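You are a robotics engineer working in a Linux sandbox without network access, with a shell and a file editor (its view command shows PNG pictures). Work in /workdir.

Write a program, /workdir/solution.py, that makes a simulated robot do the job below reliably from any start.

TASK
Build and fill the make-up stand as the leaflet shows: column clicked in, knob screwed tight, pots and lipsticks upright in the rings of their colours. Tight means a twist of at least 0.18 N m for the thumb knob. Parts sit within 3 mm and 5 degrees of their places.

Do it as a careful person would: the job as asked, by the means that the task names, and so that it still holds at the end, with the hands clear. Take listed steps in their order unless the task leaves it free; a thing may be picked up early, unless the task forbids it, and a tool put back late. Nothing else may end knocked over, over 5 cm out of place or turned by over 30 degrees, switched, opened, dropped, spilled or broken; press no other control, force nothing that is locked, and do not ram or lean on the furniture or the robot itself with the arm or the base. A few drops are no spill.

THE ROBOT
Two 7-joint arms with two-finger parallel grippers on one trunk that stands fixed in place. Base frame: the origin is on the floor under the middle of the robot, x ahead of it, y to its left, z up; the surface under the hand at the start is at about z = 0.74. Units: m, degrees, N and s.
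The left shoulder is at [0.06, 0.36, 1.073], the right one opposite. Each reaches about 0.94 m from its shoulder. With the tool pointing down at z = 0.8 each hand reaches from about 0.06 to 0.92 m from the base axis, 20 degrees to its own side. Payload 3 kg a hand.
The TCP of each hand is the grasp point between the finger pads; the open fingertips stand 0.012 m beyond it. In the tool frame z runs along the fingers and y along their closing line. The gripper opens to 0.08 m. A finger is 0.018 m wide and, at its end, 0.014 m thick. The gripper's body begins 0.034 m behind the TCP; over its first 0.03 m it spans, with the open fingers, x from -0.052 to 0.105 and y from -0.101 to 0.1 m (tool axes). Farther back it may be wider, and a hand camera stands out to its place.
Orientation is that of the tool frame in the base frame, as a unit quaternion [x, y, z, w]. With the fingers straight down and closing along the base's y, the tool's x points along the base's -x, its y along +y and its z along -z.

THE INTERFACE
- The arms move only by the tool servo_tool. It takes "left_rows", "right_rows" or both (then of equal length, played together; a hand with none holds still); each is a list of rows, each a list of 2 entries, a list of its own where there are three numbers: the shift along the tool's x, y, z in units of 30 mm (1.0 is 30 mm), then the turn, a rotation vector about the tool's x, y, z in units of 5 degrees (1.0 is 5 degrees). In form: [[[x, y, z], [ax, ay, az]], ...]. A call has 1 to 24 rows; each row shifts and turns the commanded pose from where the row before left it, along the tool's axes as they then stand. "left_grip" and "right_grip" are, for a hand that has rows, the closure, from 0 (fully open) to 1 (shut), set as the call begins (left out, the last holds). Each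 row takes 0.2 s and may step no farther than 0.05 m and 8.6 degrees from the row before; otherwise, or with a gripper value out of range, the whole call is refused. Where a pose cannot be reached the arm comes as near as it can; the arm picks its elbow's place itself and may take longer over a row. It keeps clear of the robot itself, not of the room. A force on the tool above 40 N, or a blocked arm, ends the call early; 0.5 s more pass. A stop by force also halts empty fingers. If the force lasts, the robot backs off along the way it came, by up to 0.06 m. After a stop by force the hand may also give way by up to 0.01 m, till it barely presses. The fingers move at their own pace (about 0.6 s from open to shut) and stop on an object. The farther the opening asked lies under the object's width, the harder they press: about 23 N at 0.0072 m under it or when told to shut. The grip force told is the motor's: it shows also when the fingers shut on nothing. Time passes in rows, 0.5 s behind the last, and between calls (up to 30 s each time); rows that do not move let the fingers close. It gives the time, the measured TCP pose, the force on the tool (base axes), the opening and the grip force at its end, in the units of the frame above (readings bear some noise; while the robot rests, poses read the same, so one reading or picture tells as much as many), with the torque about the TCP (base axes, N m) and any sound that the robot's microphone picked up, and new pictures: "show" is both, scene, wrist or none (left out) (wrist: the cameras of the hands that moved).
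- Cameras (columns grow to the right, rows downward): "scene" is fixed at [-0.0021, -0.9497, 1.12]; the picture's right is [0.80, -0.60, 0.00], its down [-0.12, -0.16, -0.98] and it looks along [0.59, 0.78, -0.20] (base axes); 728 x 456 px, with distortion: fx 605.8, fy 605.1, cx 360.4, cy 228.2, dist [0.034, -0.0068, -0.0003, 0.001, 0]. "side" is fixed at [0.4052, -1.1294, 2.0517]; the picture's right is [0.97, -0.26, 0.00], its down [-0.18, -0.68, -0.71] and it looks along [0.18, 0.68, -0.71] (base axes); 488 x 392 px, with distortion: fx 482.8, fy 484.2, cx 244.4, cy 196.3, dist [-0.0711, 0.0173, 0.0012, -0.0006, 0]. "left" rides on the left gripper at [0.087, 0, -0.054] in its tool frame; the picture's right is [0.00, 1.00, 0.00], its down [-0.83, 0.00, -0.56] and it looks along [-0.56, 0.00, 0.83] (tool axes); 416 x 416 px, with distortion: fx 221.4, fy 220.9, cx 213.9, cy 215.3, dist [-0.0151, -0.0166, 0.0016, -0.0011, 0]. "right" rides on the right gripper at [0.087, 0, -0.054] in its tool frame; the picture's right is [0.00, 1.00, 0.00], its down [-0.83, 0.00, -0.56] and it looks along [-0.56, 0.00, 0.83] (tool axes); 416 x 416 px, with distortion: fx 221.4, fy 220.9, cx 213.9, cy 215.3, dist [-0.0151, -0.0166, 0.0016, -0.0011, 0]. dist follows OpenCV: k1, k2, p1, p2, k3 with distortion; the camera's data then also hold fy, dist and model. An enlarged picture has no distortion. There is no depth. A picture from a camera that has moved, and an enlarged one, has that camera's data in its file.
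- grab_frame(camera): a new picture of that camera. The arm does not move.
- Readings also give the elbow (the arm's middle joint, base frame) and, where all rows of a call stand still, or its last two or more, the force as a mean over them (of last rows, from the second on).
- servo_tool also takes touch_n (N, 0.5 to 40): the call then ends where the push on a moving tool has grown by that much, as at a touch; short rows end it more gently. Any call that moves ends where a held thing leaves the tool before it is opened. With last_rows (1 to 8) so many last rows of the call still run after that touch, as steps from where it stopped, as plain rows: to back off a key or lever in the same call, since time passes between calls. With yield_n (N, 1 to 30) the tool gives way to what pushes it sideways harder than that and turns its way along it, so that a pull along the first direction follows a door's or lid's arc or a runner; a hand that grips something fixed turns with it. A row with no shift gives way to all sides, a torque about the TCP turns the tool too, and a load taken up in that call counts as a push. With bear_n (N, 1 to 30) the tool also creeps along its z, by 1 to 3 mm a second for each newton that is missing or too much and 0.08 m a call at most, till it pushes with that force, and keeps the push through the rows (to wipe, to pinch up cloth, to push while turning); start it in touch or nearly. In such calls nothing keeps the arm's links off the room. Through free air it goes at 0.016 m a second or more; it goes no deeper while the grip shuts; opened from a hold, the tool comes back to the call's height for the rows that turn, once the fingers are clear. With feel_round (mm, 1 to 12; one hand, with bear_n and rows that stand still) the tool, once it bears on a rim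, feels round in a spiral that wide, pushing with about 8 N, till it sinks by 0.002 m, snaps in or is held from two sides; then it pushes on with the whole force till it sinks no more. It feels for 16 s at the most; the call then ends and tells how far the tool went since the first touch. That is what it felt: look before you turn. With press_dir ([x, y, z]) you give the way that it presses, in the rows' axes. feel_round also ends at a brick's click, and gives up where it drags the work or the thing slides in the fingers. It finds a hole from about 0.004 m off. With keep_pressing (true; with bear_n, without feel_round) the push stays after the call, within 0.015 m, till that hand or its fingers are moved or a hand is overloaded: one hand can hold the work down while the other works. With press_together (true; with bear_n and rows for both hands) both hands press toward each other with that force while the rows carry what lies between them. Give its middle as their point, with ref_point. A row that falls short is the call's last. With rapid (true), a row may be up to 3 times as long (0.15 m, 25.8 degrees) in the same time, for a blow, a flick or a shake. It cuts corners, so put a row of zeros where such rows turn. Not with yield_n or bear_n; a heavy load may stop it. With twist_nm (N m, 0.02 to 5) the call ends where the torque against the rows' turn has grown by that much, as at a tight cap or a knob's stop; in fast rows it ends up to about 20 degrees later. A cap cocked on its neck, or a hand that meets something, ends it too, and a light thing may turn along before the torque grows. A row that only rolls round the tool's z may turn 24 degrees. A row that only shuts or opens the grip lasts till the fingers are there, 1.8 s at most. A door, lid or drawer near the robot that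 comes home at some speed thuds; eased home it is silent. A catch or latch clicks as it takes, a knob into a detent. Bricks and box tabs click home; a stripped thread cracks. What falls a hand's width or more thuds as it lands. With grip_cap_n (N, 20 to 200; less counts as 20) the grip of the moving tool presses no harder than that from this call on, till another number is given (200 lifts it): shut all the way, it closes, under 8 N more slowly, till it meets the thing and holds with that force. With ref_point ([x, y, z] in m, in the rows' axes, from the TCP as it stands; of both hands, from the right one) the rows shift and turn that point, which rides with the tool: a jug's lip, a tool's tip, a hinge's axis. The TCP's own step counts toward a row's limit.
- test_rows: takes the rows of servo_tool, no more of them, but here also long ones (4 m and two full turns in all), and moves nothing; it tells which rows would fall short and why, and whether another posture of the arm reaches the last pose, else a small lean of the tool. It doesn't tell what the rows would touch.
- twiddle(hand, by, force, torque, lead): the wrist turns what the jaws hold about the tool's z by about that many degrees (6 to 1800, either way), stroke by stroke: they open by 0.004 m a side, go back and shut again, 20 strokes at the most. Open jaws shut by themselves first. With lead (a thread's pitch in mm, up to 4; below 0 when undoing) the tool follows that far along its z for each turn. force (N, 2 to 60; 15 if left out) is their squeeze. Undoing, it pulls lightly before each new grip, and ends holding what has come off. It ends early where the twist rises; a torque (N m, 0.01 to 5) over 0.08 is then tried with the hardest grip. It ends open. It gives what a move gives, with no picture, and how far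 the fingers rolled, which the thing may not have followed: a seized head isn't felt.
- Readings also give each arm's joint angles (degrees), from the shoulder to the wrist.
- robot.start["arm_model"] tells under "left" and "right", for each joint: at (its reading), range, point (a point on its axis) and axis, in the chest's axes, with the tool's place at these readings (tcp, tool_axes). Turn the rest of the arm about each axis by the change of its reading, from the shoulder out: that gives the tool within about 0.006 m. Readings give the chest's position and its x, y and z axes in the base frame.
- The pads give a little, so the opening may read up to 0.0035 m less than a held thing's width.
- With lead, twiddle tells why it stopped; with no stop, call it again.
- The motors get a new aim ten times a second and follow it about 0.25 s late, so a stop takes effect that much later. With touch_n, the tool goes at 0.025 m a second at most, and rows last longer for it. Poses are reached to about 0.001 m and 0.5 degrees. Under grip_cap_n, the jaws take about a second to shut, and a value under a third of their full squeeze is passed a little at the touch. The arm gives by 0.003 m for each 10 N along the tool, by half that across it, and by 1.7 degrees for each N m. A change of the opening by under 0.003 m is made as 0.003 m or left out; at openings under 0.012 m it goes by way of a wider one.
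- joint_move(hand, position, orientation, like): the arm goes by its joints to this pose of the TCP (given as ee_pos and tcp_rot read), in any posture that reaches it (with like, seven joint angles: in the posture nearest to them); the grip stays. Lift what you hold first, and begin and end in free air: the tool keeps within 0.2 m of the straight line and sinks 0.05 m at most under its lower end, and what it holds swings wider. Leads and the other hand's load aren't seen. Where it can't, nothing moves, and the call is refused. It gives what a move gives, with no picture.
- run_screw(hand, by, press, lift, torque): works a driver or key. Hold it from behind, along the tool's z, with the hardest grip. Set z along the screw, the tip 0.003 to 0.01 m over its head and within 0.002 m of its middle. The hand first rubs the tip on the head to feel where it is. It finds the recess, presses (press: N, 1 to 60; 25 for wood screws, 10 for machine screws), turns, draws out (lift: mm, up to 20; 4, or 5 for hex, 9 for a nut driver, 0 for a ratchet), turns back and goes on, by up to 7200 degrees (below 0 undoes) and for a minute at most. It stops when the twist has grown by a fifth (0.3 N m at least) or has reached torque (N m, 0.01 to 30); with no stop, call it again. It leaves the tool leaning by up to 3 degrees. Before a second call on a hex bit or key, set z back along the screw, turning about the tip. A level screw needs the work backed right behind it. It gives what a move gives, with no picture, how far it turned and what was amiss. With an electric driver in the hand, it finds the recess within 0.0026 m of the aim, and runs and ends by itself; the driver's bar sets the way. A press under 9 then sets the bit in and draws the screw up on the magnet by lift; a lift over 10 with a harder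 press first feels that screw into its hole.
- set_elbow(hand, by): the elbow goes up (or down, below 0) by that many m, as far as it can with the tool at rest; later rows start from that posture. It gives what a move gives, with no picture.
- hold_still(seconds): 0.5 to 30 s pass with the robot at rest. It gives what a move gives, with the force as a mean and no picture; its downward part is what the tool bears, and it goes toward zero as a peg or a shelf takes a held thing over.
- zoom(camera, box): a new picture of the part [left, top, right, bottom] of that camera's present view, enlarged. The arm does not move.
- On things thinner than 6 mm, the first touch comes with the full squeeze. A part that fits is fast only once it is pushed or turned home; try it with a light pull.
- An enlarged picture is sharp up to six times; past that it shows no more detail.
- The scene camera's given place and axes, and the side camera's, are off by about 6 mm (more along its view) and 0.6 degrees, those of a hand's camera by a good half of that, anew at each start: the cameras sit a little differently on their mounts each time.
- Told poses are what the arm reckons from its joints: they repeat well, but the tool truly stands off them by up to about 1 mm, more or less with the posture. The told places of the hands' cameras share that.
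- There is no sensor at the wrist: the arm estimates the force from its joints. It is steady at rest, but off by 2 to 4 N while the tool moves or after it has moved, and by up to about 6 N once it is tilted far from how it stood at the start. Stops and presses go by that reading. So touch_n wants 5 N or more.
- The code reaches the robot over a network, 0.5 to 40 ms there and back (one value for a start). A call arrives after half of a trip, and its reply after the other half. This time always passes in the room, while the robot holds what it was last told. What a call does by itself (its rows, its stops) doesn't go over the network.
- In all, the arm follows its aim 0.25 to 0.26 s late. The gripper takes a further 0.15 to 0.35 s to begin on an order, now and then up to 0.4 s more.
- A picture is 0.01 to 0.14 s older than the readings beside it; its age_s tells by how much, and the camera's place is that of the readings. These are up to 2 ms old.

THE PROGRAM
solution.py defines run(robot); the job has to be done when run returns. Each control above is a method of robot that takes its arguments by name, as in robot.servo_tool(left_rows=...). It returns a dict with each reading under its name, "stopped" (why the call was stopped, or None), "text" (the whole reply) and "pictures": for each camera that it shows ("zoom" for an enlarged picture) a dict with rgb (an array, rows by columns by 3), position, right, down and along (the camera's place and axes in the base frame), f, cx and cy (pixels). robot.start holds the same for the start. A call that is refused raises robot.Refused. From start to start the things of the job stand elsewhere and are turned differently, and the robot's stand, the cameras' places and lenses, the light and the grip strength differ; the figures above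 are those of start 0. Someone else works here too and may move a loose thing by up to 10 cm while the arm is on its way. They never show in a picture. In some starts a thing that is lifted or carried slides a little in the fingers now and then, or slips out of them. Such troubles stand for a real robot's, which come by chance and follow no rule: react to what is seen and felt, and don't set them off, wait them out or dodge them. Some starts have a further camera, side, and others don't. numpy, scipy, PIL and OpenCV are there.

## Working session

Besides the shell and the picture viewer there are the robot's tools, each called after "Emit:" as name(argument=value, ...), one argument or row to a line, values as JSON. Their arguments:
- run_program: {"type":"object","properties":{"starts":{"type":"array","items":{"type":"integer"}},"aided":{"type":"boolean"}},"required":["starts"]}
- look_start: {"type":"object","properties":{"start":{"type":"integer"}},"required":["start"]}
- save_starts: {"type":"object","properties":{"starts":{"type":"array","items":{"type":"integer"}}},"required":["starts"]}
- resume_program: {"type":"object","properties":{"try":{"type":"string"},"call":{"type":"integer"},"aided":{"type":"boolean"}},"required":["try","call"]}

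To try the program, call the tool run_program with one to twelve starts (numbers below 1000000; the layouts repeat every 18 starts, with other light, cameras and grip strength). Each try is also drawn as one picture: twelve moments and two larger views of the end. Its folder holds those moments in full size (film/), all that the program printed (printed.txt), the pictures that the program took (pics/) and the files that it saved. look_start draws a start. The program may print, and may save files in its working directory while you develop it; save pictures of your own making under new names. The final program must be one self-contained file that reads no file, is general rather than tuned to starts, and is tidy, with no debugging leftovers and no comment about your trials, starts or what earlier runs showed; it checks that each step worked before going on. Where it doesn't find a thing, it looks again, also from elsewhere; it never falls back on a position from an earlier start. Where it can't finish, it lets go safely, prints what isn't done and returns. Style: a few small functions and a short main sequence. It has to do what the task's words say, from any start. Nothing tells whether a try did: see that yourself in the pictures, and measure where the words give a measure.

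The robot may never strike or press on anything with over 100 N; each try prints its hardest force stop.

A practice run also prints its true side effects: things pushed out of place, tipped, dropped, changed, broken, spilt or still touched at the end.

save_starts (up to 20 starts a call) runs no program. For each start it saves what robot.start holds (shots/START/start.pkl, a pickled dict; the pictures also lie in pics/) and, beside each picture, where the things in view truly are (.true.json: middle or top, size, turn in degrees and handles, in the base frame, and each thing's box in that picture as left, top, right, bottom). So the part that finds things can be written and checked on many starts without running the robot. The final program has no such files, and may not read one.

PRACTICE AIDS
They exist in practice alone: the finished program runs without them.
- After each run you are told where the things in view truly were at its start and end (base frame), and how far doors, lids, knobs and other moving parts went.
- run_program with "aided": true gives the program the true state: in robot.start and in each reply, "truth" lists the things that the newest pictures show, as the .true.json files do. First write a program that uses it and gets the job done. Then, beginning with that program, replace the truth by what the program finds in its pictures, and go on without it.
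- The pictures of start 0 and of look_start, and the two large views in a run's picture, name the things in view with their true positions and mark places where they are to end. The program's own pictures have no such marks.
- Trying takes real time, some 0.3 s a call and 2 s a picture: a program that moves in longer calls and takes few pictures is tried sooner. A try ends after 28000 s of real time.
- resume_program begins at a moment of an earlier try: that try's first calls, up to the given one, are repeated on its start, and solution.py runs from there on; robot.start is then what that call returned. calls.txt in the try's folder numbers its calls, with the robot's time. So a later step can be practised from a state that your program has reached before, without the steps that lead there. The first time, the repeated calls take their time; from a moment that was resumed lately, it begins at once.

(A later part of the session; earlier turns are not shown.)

View /workdir/v/all_left.png

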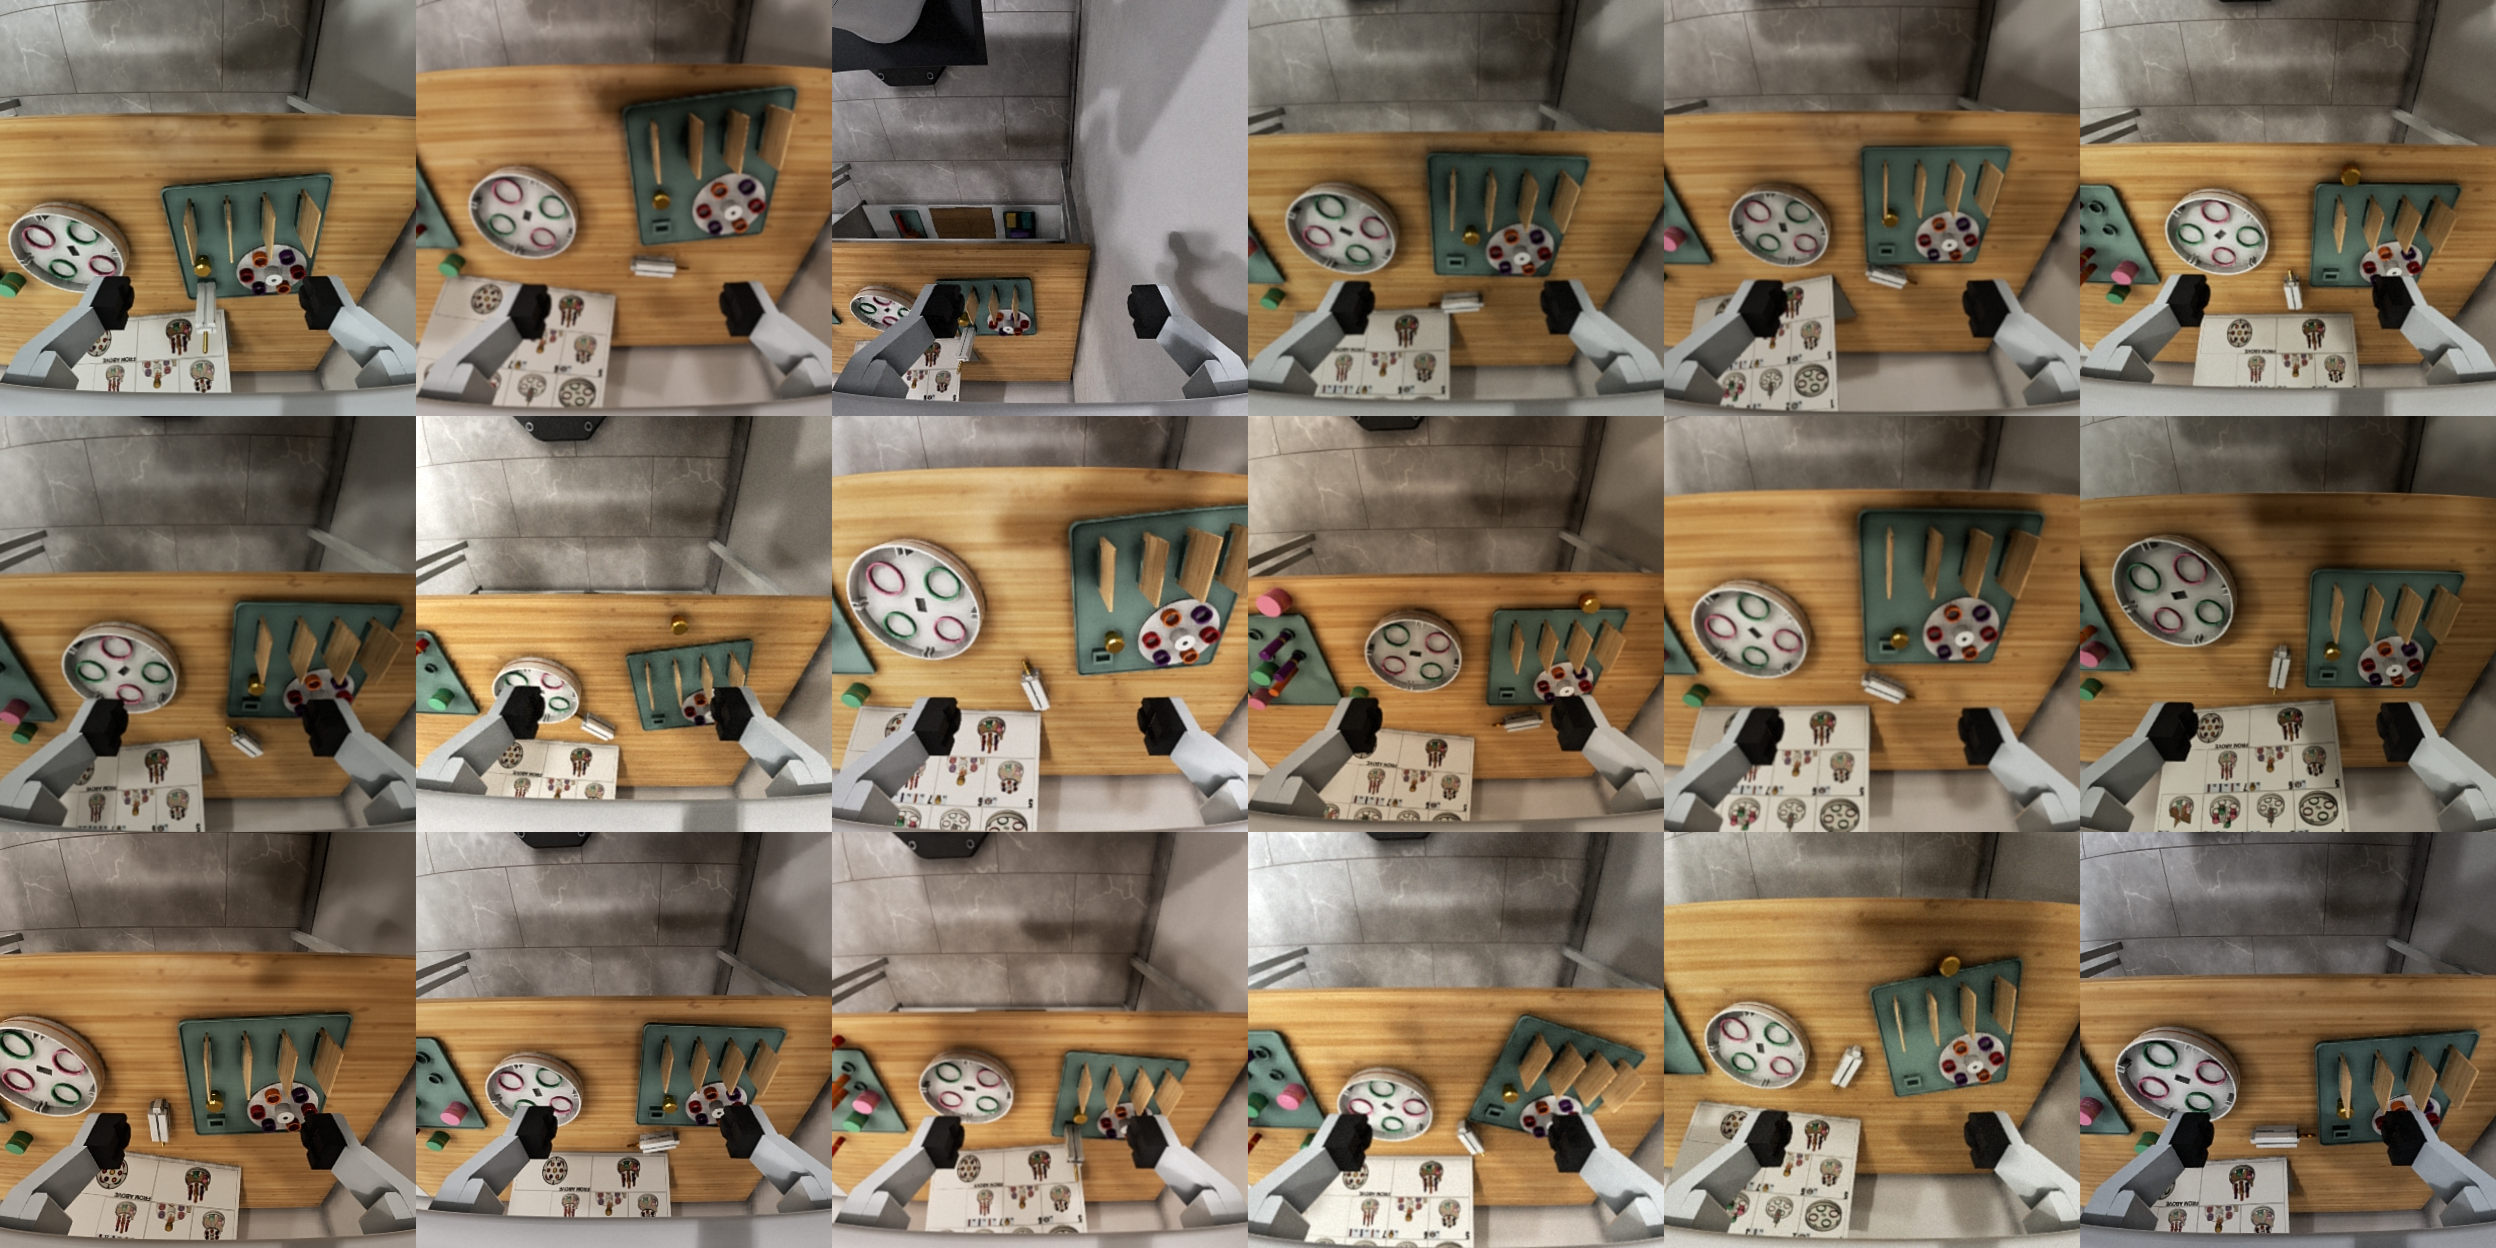

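View /workdir/v/all_right.png

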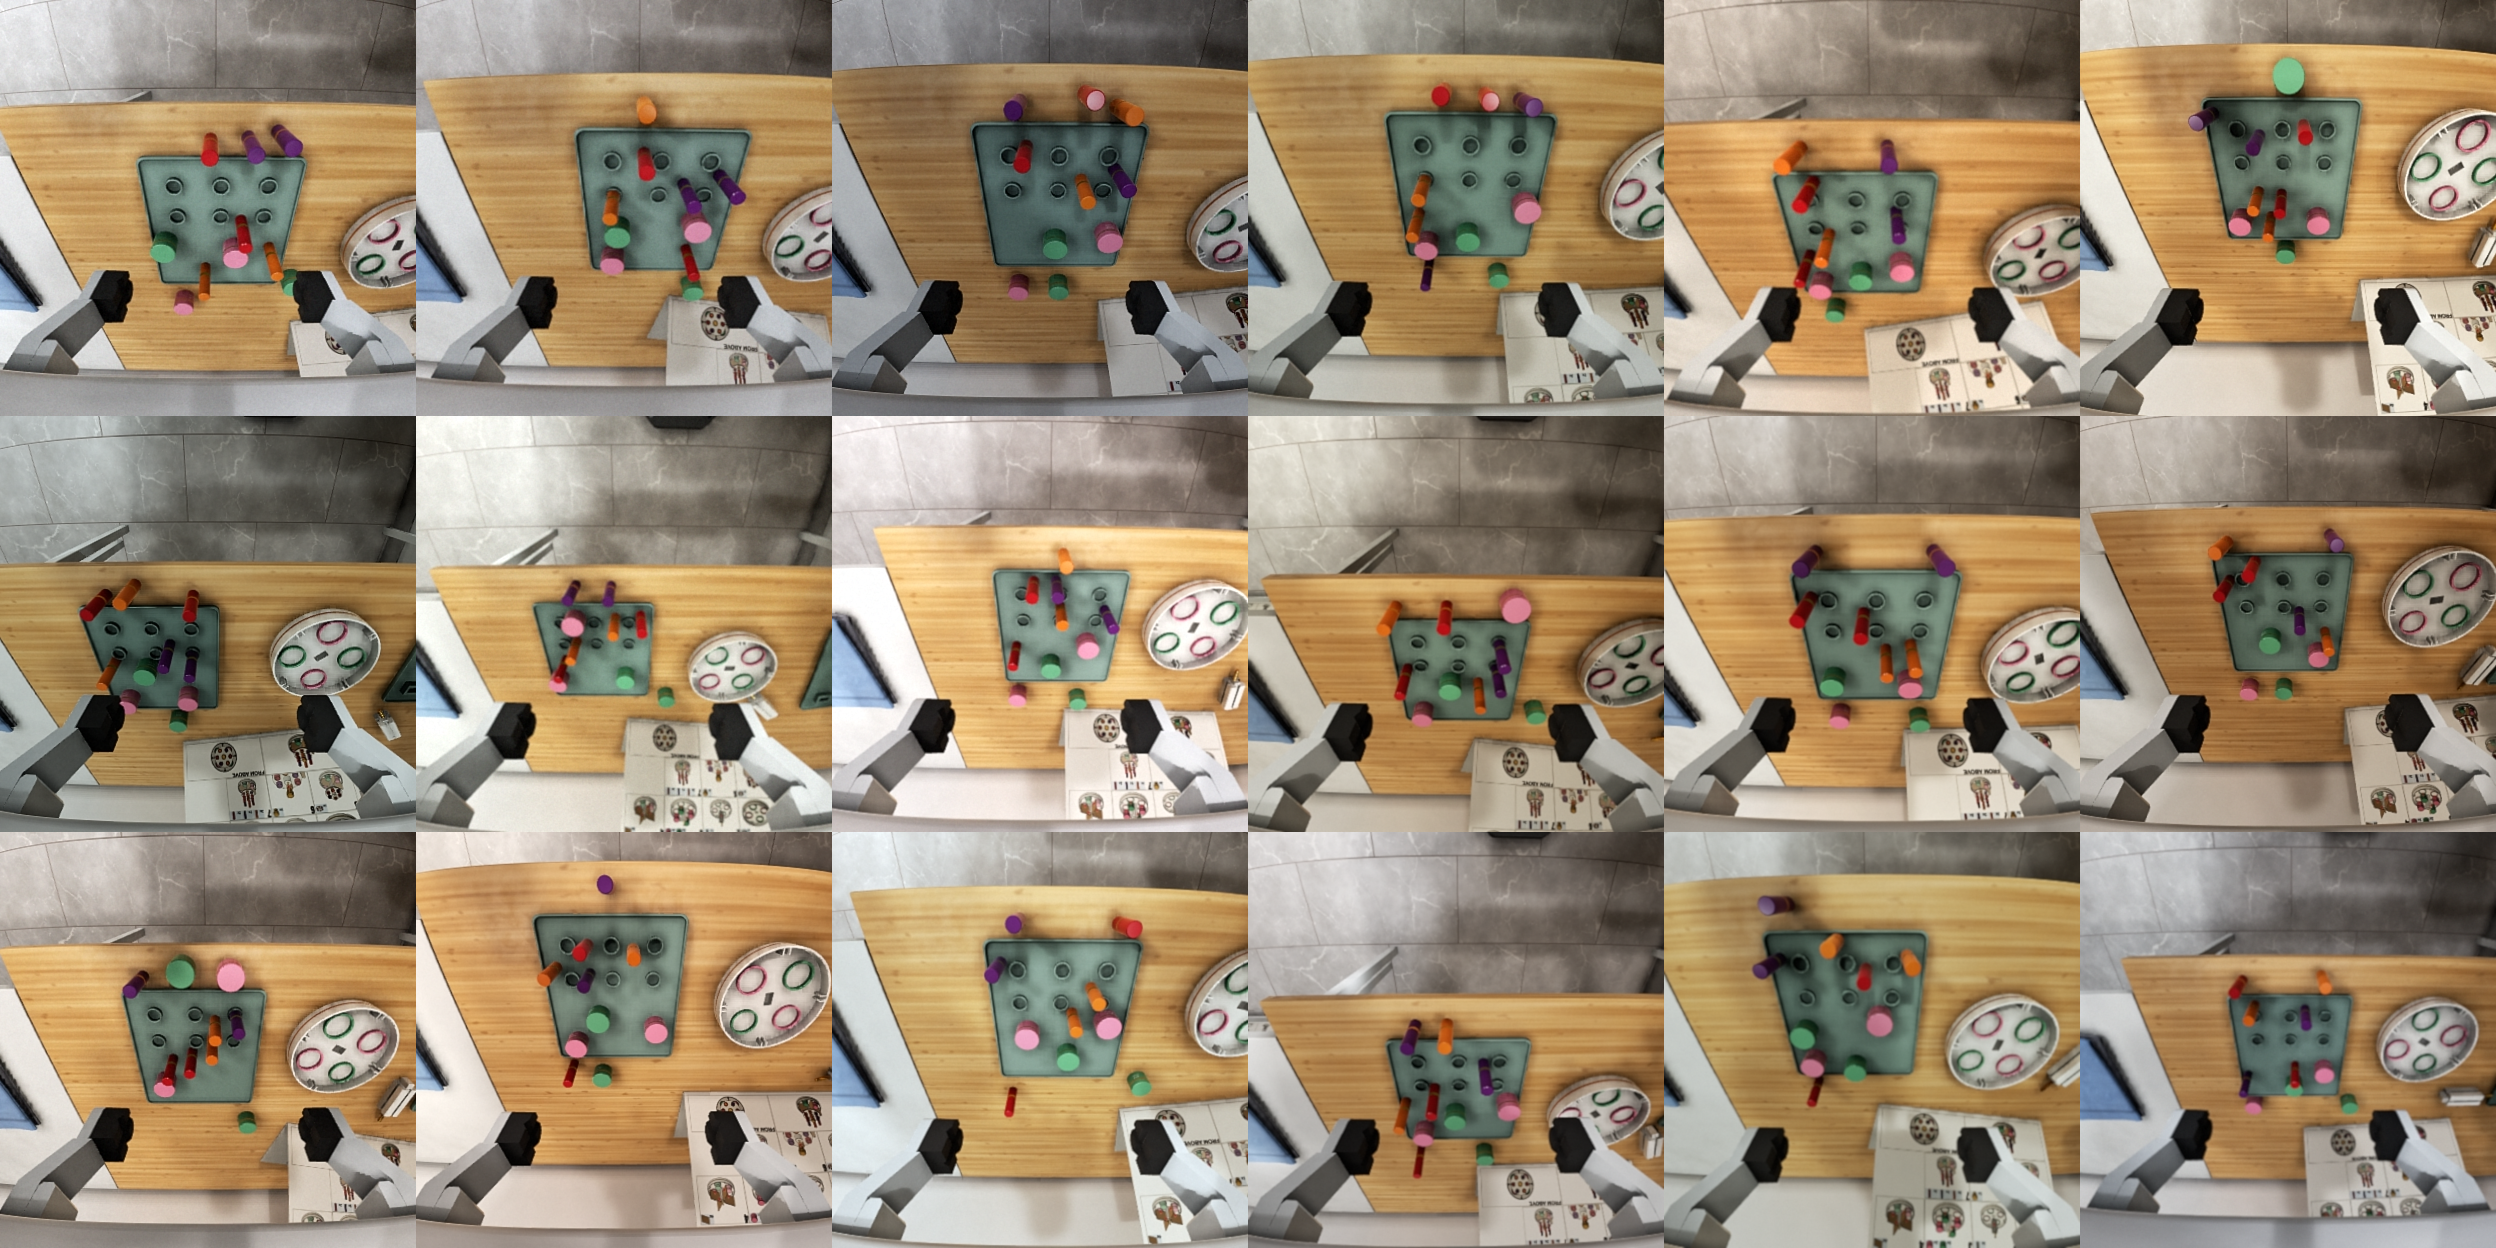

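View /workdir/v/all_scene_a.png

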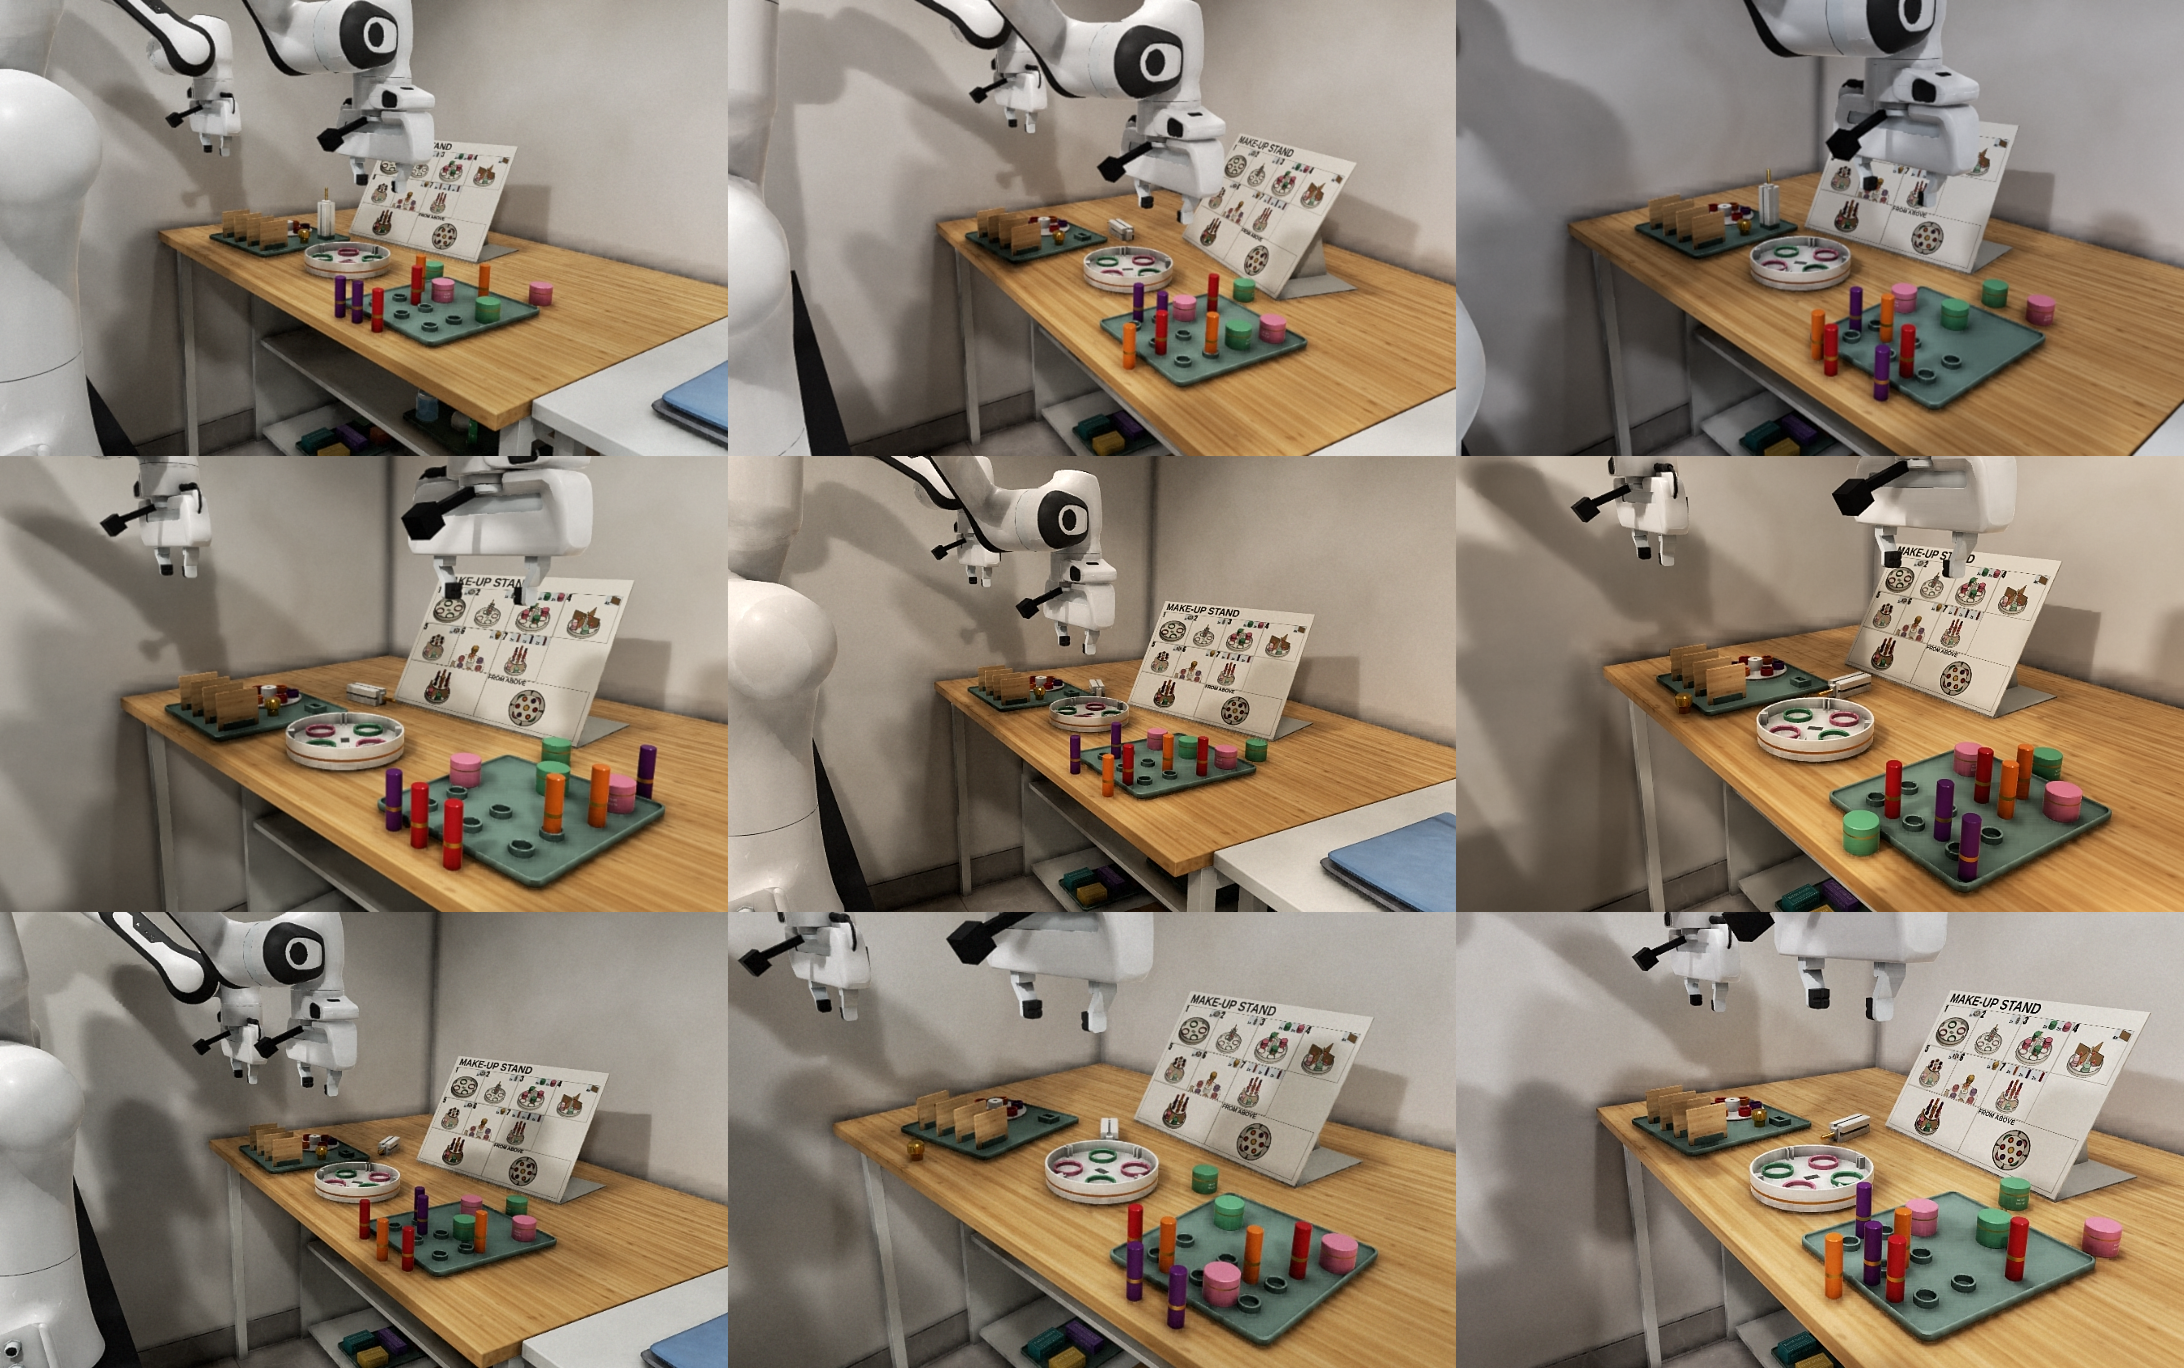

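```bash
cd /workdir; python3 -c "
import json,glob,pickle
for i in range(18):
    T={}
    for c in ['scene','left','right','side']:
        for t in json.load(open(f'shots/{i}/pics/000_{c}.true.json'))['things']:
            T[(t['name'],tuple(t['centre']))]=t
    s=pickle.load(open(f'shots/{i}/start.pkl','rb'))
    print('==',i,s['left_ee_pos'],s['right_ee_pos'],s['chest position'], list(s['pictures']), s['pictures']['left']['f'],s['pictures']['right']['f'])
    for k,t in T.items():
        if 'lipst' in k[0] or 'pot' in k[0] or 'divid' in k[0]: continue
        print('   ',{a:b for a,b in t.items() if a!='box'})
    print('    div',[(t['centre'][:2],t['yaw']) for k,t in T.items() if 'divid' in k[0]])
"
cat > solution.py <<'EOF'
import numpy as np
def run(robot):
    r=robot.zoom(camera='scene', box=[440,60,700,290])
    r=robot.zoom(camera='scene', box=[470,80,590,170])
    r=robot.zoom(camera='scene', box=[560,90,690,190])
    r=robot.zoom(camera='scene', box=[440,130,600,220])
    r=robot.zoom(camera='scene', box=[440,170,640,290])
    r=robot.zoom(camera='scene', box=[280,190,450,310])
    r=robot.zoom(camera='scene', box=[150,150,380,260])
    print(r['text']); print({k:v for k,v in r['pictures']['zoom'].items() if k!='rgb'}, r['pictures']['zoom']['rgb'].shape)
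    print(robot.start.keys()); print([m for m in dir(robot) if not m.startswith('_')])
EOF
```

```text
== 0 [0.5705, 0.3617, 0.9924] [0.5856, -0.2204, 0.9875] [-0.0002, 0.0002, 1.073] ['scene', 'right', 'left', 'side'] 221.4 221.4
    {'name': 'stand base', 'centre': [0.762, 0.107, 0.759], 'size': [0.191, 0.191, 0.038], 'yaw': -173.0, 'tilt': 0, 'foot_top_z': [0.74, 0.778]}
    {'name': 'upper deck', 'centre': [0.82, 0.473, 0.762], 'size': [0.136, 0.136, 0.03], 'yaw': -85.0, 'tilt': 0, 'foot_top_z': [0.747, 0.777]}
    div [([0.681, 0.499], 5.0), ([0.687, 0.442], 5.0), ([0.692, 0.384], 5.0), ([0.698, 0.326], 5.0)]
== 1 [0.6309, 0.2857, 1.0587] [0.6236, -0.247, 0.9968] [0.0001, 0.0, 1.073] ['scene', 'right', 'left', 'side'] 221.4 221.4
    {'name': 'stand base', 'centre': [0.783, 0.086, 0.759], 'size': [0.191, 0.191, 0.038], 'yaw': 155.0, 'tilt': 0, 'foot_top_z': [0.74, 0.778]}
    {'name': 'upper deck', 'centre': [0.769, 0.474, 0.762], 'size': [0.136, 0.136, 0.03], 'yaw': -83.0, 'tilt': 0, 'foot_top_z': [0.747, 0.777]}
    div [([0.63, 0.496], 7.0), ([0.637, 0.439], 7.0), ([0.644, 0.381], 7.0), ([0.65, 0.323], 7.0)]
== 2 [0.2594, 0.5948, 1.0871] [0.6324, -0.2306, 1.0024] [-0.0001, 0.0, 1.0729] ['scene', 'right', 'left', 'side'] 221.4 221.4
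    {'name': 'stand base', 'centre': [0.77, 0.12, 0.759], 'size': [0.191, 0.191, 0.038], 'yaw': 125.0, 'tilt': 0, 'foot_top_z': [0.74, 0.778]}
    {'name': 'upper deck', 'centre': [0.835, 0.48, 0.762], 'size': [0.136, 0.136, 0.03], 'yaw': -88.0, 'tilt': 0, 'foot_top_z': [0.747, 0.777]}
    div [([0.698, 0.514], 2.0), ([0.7, 0.456], 2.0), ([0.702, 0.398], 2.0), ([0.704, 0.34], 2.0)]
== 3 [0.5406, 0.325, 1.0307] [0.6412, -0.226, 1.0212] [0.0001, -0.0, 1.073] ['scene', 'right', 'left', 'side'] 221.4 221.4
    {'name': 'stand base', 'centre': [0.712, 0.107, 0.759], 'size': [0.191, 0.191, 0.038], 'yaw': 54.0, 'tilt': 0, 'foot_top_z': [0.74, 0.778]}
    {'name': 'upper deck', 'centre': [0.767, 0.443, 0.762], 'size': [0.136, 0.136, 0.03], 'yaw': -92.0, 'tilt': 0, 'foot_top_z': [0.747, 0.777]}
    div [([0.632, 0.487], -2.0), ([0.63, 0.429], -2.0), ([0.629, 0.371], -2.0), ([0.627, 0.313], -2.0)]
== 4 [0.5606, 0.3586, 1.0707] [0.569, -0.1227, 0.9894] [-0.0, -0.0, 1.073] ['scene', 'right', 'left', 'side'] 221.4 221.4
    {'name': 'stand base', 'centre': [0.756, 0.163, 0.759], 'size': [0.191, 0.191, 0.038], 'yaw': -1.0, 'tilt': 0, 'foot_top_z': [0.74, 0.778]}
    {'name': 'upper deck', 'centre': [0.788, 0.508, 0.762], 'size': [0.136, 0.136, 0.03], 'yaw': -90.0, 'tilt': 0, 'foot_top_z': [0.747, 0.777]}
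    div [([0.652, 0.546], 0.0), ([0.653, 0.488], 0.0), ([0.653, 0.43], 0.0), ([0.653, 0.372], 0.0)]
== 5 [0.5175, 0.1831, 1.0386] [0.6541, -0.2456, 1.0618] [0.0, 0.0001, 1.0731] ['scene', 'right', 'left', 'side'] 221.4 221.4
    {'name': 'stand base', 'centre': [0.71, 0.037, 0.759], 'size': [0.191, 0.191, 0.038], 'yaw': -48.0, 'tilt': 0, 'foot_top_z': [0.74, 0.778]}
    {'name': 'upper deck', 'centre': [0.798, 0.398, 0.762], 'size': [0.136, 0.136, 0.03], 'yaw': -90.0, 'tilt': 0, 'foot_top_z': [0.747, 0.777]}
    div [([0.662, 0.437], 0.0), ([0.662, 0.379], 0.0), ([0.662, 0.321], 0.0), ([0.662, 0.263], 0.0)]
== 6 [0.5106, 0.1649, 0.993] [0.5157, -0.2005, 1.0243] [-0.0002, -0.0, 1.0731] ['scene', 'right', 'left', 'side'] 221.4 221.4
    {'name': 'stand base', 'centre': [0.707, 0.004, 0.759], 'size': [0.191, 0.191, 0.038], 'yaw': 133.0, 'tilt': 0, 'foot_top_z': [0.74, 0.778]}
    {'name': 'upper deck', 'centre': [0.775, 0.369, 0.762], 'size': [0.136, 0.136, 0.03], 'yaw': -91.0, 'tilt': 0, 'foot_top_z': [0.747, 0.777]}
    div [([0.64, 0.41], -1.0), ([0.639, 0.352], -1.0), ([0.638, 0.294], -1.0), ([0.637, 0.236], -1.0)]
== 7 [0.4457, 0.2574, 1.0439] [0.4954, -0.1905, 1.0845] [-0.0001, -0.0, 1.073] ['scene', 'right', 'left', 'side'] 221.4 221.4
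    {'name': 'stand base', 'centre': [0.77, 0.045, 0.759], 'size': [0.191, 0.191, 0.038], 'yaw': -90.0, 'tilt': 0, 'foot_top_z': [0.74, 0.778]}
    {'name': 'upper deck', 'centre': [0.83, 0.454, 0.762], 'size': [0.136, 0.136, 0.03], 'yaw': -81.0, 'tilt': 0, 'foot_top_z': [0.747, 0.777]}
    div [([0.689, 0.47], 9.0), ([0.699, 0.413], 9.0), ([0.708, 0.356], 9.0), ([0.718, 0.298], 9.0)]
== 8 [0.639, 0.201, 1.0142] [0.5693, -0.2922, 1.0635] [-0.0001, -0.0002, 1.073] ['scene', 'right', 'left', 'side'] 221.4 221.4
    {'name': 'stand base', 'centre': [0.715, 0.005, 0.759], 'size': [0.191, 0.191, 0.038], 'yaw': 174.0, 'tilt': 0, 'foot_top_z': [0.74, 0.778]}
    {'name': 'upper deck', 'centre': [0.776, 0.428, 0.762], 'size': [0.136, 0.136, 0.03], 'yaw': -83.0, 'tilt': 0, 'foot_top_z': [0.747, 0.777]}
    div [([0.636, 0.451], 7.0), ([0.643, 0.393], 7.0), ([0.65, 0.336], 7.0), ([0.657, 0.278], 7.0)]
== 9 [0.4859, 0.2632, 1.0578] [0.503, -0.1553, 1.0084] [0.0, 0.0, 1.073] ['scene', 'right', 'left', 'side'] 221.4 221.4
    {'name': 'stand base', 'centre': [0.697, 0.163, 0.759], 'size': [0.191, 0.191, 0.038], 'yaw': -104.0, 'tilt': 0, 'foot_top_z': [0.74, 0.778]}
    {'name': 'upper deck', 'centre': [0.798, 0.498, 0.762], 'size': [0.136, 0.136, 0.03], 'yaw': -90.0, 'tilt': 0, 'foot_top_z': [0.747, 0.777]}
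    div [([0.662, 0.537], 0.0), ([0.662, 0.479], 0.0), ([0.662, 0.421], 0.0), ([0.662, 0.363], 0.0)]
== 10 [0.6171, 0.2406, 1.037] [0.5909, -0.2553, 0.9923] [-0.0, -0.0001, 1.073] ['scene', 'right', 'left', 'side'] 221.4 221.4
    {'name': 'stand base', 'centre': [0.759, 0.023, 0.759], 'size': [0.191, 0.191, 0.038], 'yaw': 29.0, 'tilt': 0, 'foot_top_z': [0.74, 0.778]}
    {'name': 'upper deck', 'centre': [0.759, 0.395, 0.762], 'size': [0.136, 0.136, 0.03], 'yaw': -90.0, 'tilt': 0, 'foot_top_z': [0.747, 0.777]}
    div [([0.623, 0.434], 0.0), ([0.623, 0.376], 0.0), ([0.623, 0.318], 0.0), ([0.624, 0.26], 0.0)]
== 11 [0.6117, 0.3154, 1.0548] [0.5878, -0.1401, 1.0723] [0.0001, -0.0, 1.0728] ['scene', 'right', 'left', 'side'] 221.4 221.4
    {'name': 'stand base', 'centre': [0.688, 0.123, 0.759], 'size': [0.191, 0.191, 0.038], 'yaw': 100.0, 'tilt': 0, 'foot_top_z': [0.74, 0.778]}
    {'name': 'upper deck', 'centre': [0.847, 0.521, 0.762], 'size': [0.136, 0.136, 0.03], 'yaw': -91.0, 'tilt': 0, 'foot_top_z': [0.747, 0.777]}
    div [([0.711, 0.562], -1.0), ([0.71, 0.504], -1.0), ([0.71, 0.446], -1.0), ([0.709, 0.388], -1.0)]
== 12 [0.564, 0.2467, 0.9885] [0.5664, -0.2772, 1.0438] [-0.0, -0.0001, 1.073] ['scene', 'right', 'left', 'side'] 221.4 221.4
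    {'name': 'stand base', 'centre': [0.72, -0.04, 0.759], 'size': [0.191, 0.191, 0.038], 'yaw': 66.0, 'tilt': 0, 'foot_top_z': [0.74, 0.778]}
    {'name': 'upper deck', 'centre': [0.819, 0.38, 0.762], 'size': [0.136, 0.136, 0.03], 'yaw': -87.0, 'tilt': 0, 'foot_top_z': [0.747, 0.777]}
    div [([0.681, 0.411], 3.0), ([0.684, 0.353], 3.0), ([0.687, 0.295], 3.0), ([0.69, 0.238], 3.0)]
== 13 [0.4821, 0.2761, 1.0343] [0.6745, -0.1858, 1.0804] [-0.0002, 0.0002, 1.073] ['scene', 'right', 'left', 'side'] 221.4 221.4
    {'name': 'stand base', 'centre': [0.738, 0.073, 0.759], 'size': [0.191, 0.191, 0.038], 'yaw': 7.0, 'tilt': 0, 'foot_top_z': [0.74, 0.778]}
    {'name': 'upper deck', 'centre': [0.785, 0.463, 0.762], 'size': [0.136, 0.136, 0.03], 'yaw': -93.0, 'tilt': 0, 'foot_top_z': [0.747, 0.777]}
    div [([0.651, 0.508], -3.0), ([0.648, 0.45], -3.0), ([0.645, 0.392], -3.0), ([0.642, 0.334], -3.0)]
== 14 [0.4491, 0.3725, 1.0468] [0.6431, -0.1345, 1.0546] [0.0, -0.0, 1.073] ['scene', 'right', 'left', 'side'] 221.4 221.4
    {'name': 'stand base', 'centre': [0.703, 0.208, 0.759], 'size': [0.191, 0.191, 0.038], 'yaw': 79.0, 'tilt': 0, 'foot_top_z': [0.74, 0.778]}
    {'name': 'upper deck', 'centre': [0.825, 0.571, 0.762], 'size': [0.136, 0.136, 0.03], 'yaw': -96.0, 'tilt': 0, 'foot_top_z': [0.747, 0.777]}
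    div [([0.693, 0.623], -6.0), ([0.687, 0.565], -6.0), ([0.682, 0.507], -6.0), ([0.676, 0.45], -6.0)]
== 15 [0.5009, 0.2281, 1.0262] [0.502, -0.204, 1.0014] [-0.0001, 0.0, 1.0729] ['scene', 'right', 'left', 'side'] 221.4 221.4
    {'name': 'stand base', 'centre': [0.785, 0.071, 0.759], 'size': [0.191, 0.191, 0.038], 'yaw': 45.0, 'tilt': 0, 'foot_top_z': [0.74, 0.778]}
    {'name': 'upper deck', 'centre': [0.824, 0.427, 0.762], 'size': [0.136, 0.136, 0.03], 'yaw': -83.0, 'tilt': 0, 'foot_top_z': [0.747, 0.777]}
    div [([0.698, 0.512], -18.0), ([0.68, 0.457], -18.0), ([0.662, 0.402], -18.0), ([0.644, 0.347], -18.0)]
== 16 [0.6253, 0.2525, 1.075] [0.6579, -0.2153, 1.0496] [-0.0001, 0.0002, 1.0731] ['scene', 'right', 'left', 'side'] 221.4 221.4
    {'name': 'stand base', 'centre': [0.796, 0.011, 0.759], 'size': [0.191, 0.191, 0.038], 'yaw': -7.0, 'tilt': 0, 'foot_top_z': [0.74, 0.778]}
    {'name': 'upper deck', 'centre': [0.829, 0.449, 0.762], 'size': [0.136, 0.136, 0.03], 'yaw': -78.0, 'tilt': 0, 'foot_top_z': [0.747, 0.777]}
    div [([0.687, 0.458], 12.0), ([0.7, 0.402], 12.0), ([0.712, 0.345], 12.0), ([0.724, 0.288], 12.0)]
== 17 [0.5343, 0.2636, 0.9872] [0.5446, -0.2035, 1.0891] [0.0, -0.0001, 1.073] ['scene', 'right', 'left', 'side'] 221.4 221.4
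    {'name': 'stand base', 'centre': [0.705, 0.072, 0.759], 'size': [0.191, 0.191, 0.038], 'yaw': -117.0, 'tilt': 0, 'foot_top_z': [0.74, 0.778]}
    {'name': 'upper deck', 'centre': [0.822, 0.49, 0.762], 'size': [0.136, 0.136, 0.03], 'yaw': -85.0, 'tilt': 0, 'foot_top_z': [0.747, 0.777]}
    div [([0.683, 0.518], 5.0), ([0.688, 0.46], 5.0), ([0.693, 0.402], 5.0), ([0.698, 0.344], 5.0)]
```

Emit:
run_program(
  starts=[8],
  aided=true,
)

```text
start 8: the program ran to its end; ended at 0 s after 7 calls; force stops 0; side effects: none; picture: runs/002_start8/film.png
truly, at the start (base frame, m): stand base middle [0.715, 0.005, 0.759], turned 174.0 degrees; pink balm pot middle [0.755, -0.203, 0.765], turned -162.0 degrees; green balm pot middle [0.929, -0.206, 0.758], turned -24.0 degrees; pink balm pot middle [0.916, -0.353, 0.758], turned 0.0 degrees; green balm pot middle [0.811, -0.275, 0.765], turned 109.0 degrees; bamboo divider middle [0.636, 0.451, 0.782], turned 7.0 degrees; bamboo divider middle [0.643, 0.393, 0.782], turned 7.0 degrees; bamboo divider middle [0.65, 0.336, 0.782], turned 7.0 degrees; bamboo divider middle [0.657, 0.278, 0.782], turned 7.0 degrees; upper deck middle [0.776, 0.428, 0.762], turned -83.0 degrees; red-cased lipstick middle [0.766, -0.347, 0.783], turned -14.0 degrees; purple-cased lipstick middle [0.681, -0.176, 0.783], turned -118.0 degrees; orange-cased lipstick middle [0.674, -0.26, 0.783], turned 46.0 degrees; red-cased lipstick middle [0.626, -0.308, 0.783], turned -150.0 degrees; purple-cased lipstick middle [0.625, -0.269, 0.783], turned -152.0 degrees; orange-cased lipstick middle [0.581, -0.258, 0.776], turned 27.0 degrees
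truly, at the end (base frame, m): stand base middle [0.715, 0.005, 0.759], turned 174.0 degrees; pink balm pot middle [0.755, -0.203, 0.765], turned -162.0 degrees; green balm pot middle [0.929, -0.206, 0.758], turned -24.0 degrees; pink balm pot middle [0.916, -0.353, 0.758], turned 0.0 degrees; green balm pot middle [0.811, -0.275, 0.765], turned 109.0 degrees; bamboo divider middle [0.636, 0.451, 0.782], turned 7.0 degrees; bamboo divider middle [0.643, 0.393, 0.782], turned 7.0 degrees; bamboo divider middle [0.65, 0.336, 0.782], turned 7.0 degrees; bamboo divider middle [0.657, 0.278, 0.782], turned 7.0 degrees; upper deck middle [0.776, 0.428, 0.762], turned -83.0 degrees; red-cased lipstick middle [0.766, -0.347, 0.783], turned -14.0 degrees; purple-cased lipstick middle [0.681, -0.176, 0.783], turned -118.0 degrees; orange-cased lipstick middle [0.674, -0.26, 0.783], turned 46.0 degrees; red-cased lipstick middle [0.626, -0.308, 0.783], turned -150.0 degrees; purple-cased lipstick middle [0.625, -0.269, 0.783], turned -152.0 degrees; orange-cased lipstick middle [0.581, -0.258, 0.776], turned 27.0 degrees
3.17 times; it has an f, cx and cy of its own
{'position': array([ 0.2515, -0.7446,  1.1327]), 'right': array([ 0.8394, -0.5434,  0.    ]), 'down': array([-0.1767, -0.273 , -0.9457]), 'along': array([ 0.5139,  0.7938, -0.3252]), 'f': 1922.6, 'cx': 665.6, 'cy': 300.3, 'age_s': 0.034} (453, 728, 3)
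dict_keys(['stopped', 'text', 'time', 'left_ee_pos', 'left_tcp_rot', 'left_force', 'left_wrist_torque', 'left_grip_width', 'left_grip_force', 'left_joint angles', 'left_elbow', 'right_ee_pos', 'right_tcp_rot', 'right_force', 'right_wrist_torque', 'right_grip_width', 'right_grip_force', 'right_joint angles', 'right_elbow', 'chest position', 'chest axes', 'truth', 'pictures', 'arm_model'])
['Refused', 'start']
```

```bash
cd /workdir; ls -R runs/002_start8; cat runs/002_start8/calls.txt; python3 -c "
from PIL import Image
import glob
fs=sorted(glob.glob('runs/002_start8/pics/*zoom*.png'))
print([Image.open(f).size for f in fs])
"
```

```text
runs/002_start8:
calls.txt
film
film.png
pics
printed.txt
solution.py

runs/002_start8/film:
00_0s.png
01_0s.png
02_0s.png
03_0s.png
04_0s.png
05_0s.png
06_0s.png
07_0s.png
08_0s.png
09_0s.png
10_0s.png
11_0s.png

runs/002_start8/pics:
000_left.json
000_left.png
000_right.json
000_right.png
000_scene.json
000_scene.png
000_side.json
000_side.png
001_zoom.json
001_zoom.png
002_zoom.json
002_zoom.png
003_zoom.json
003_zoom.png
004_zoom.json
004_zoom.png
005_zoom.json
005_zoom.png
006_zoom.json
006_zoom.png
007_zoom.json
007_zoom.png
1 0.0 s zoom
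2 0.1 s zoom
3 0.1 s zoom
4 0.1 s zoom
5 0.1 s zoom
6 0.2 s zoom
7 0.2 s zoom
[(728, 453), (728, 453), (728, 453), (728, 453), (728, 453), (728, 453), (728, 453)]
```

View /workdir/runs/002_start8/film.png

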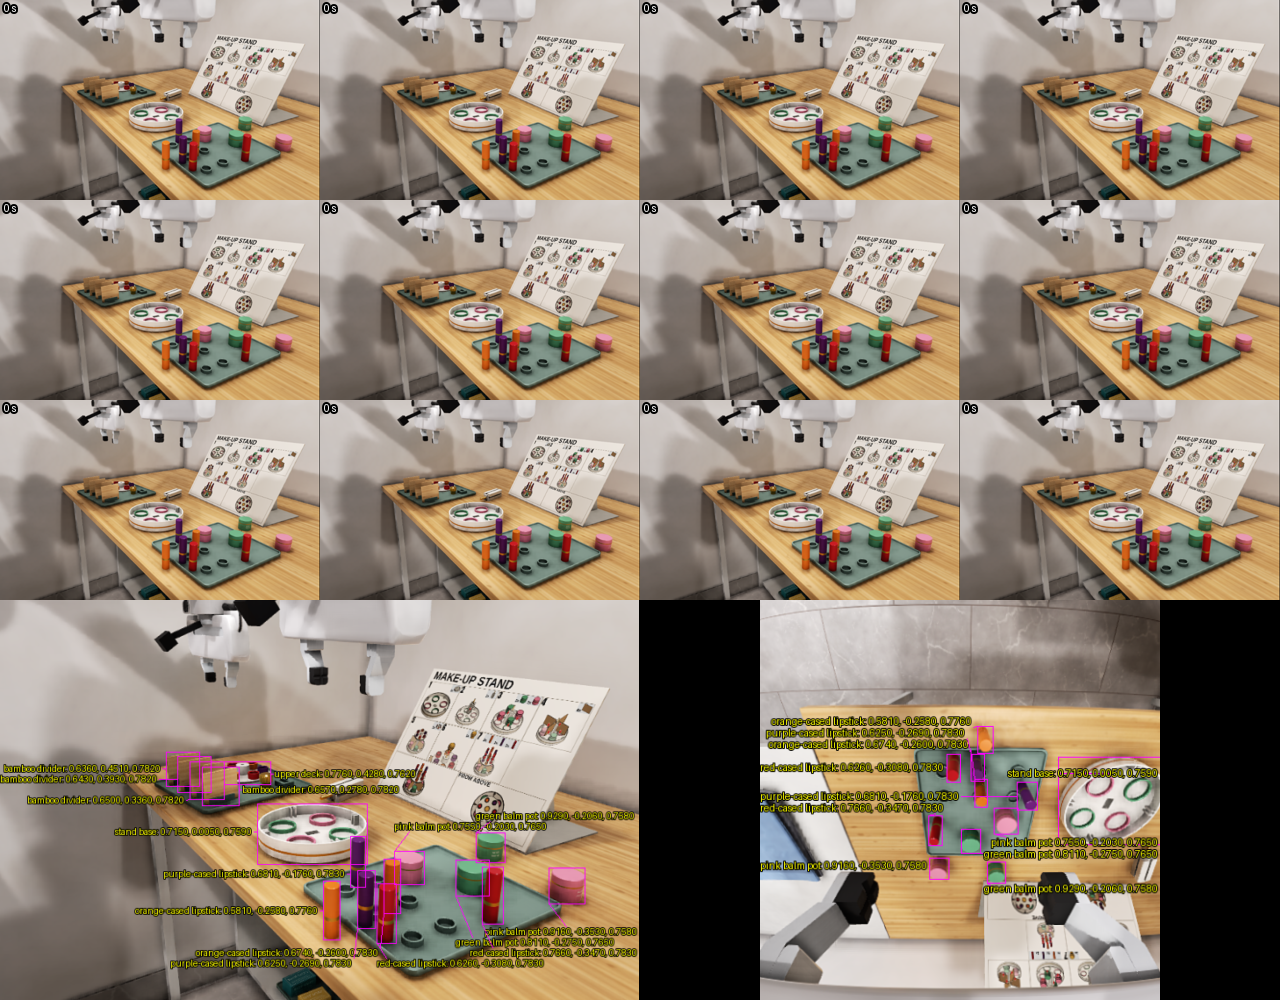

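```bash
cd /workdir; cat > mont.py <<'EOF'
import sys,glob
from PIL import Image, ImageDraw
# usage: mont.py out cols [scale] files...
out=sys.argv[1]; cols=int(sys.argv[2]); sc=float(sys.argv[3]); fs=sys.argv[4:]
ims=[Image.open(f).convert('RGB') for f in fs]
ims=[i.resize((int(i.width*sc),int(i.height*sc)),Image.LANCZOS) for i in ims]
w=max(i.width for i in ims); h=max(i.height for i in ims)
W=Image.new('RGB',(w*cols,h*((len(ims)+cols-1)//cols)))
for k,i in enumerate(ims):
    ImageDraw.Draw(i).text((3,3),fs[k].split('/')[-1][:-4],fill=(255,255,0))
    W.paste(i,((k%cols)*w,(k//cols)*h))
W.save(out)
EOF
python3 mont.py v/a.png 2 1.2 runs/002_start8/pics/00[2-7]_zoom.png
```

```text
(no output)
```

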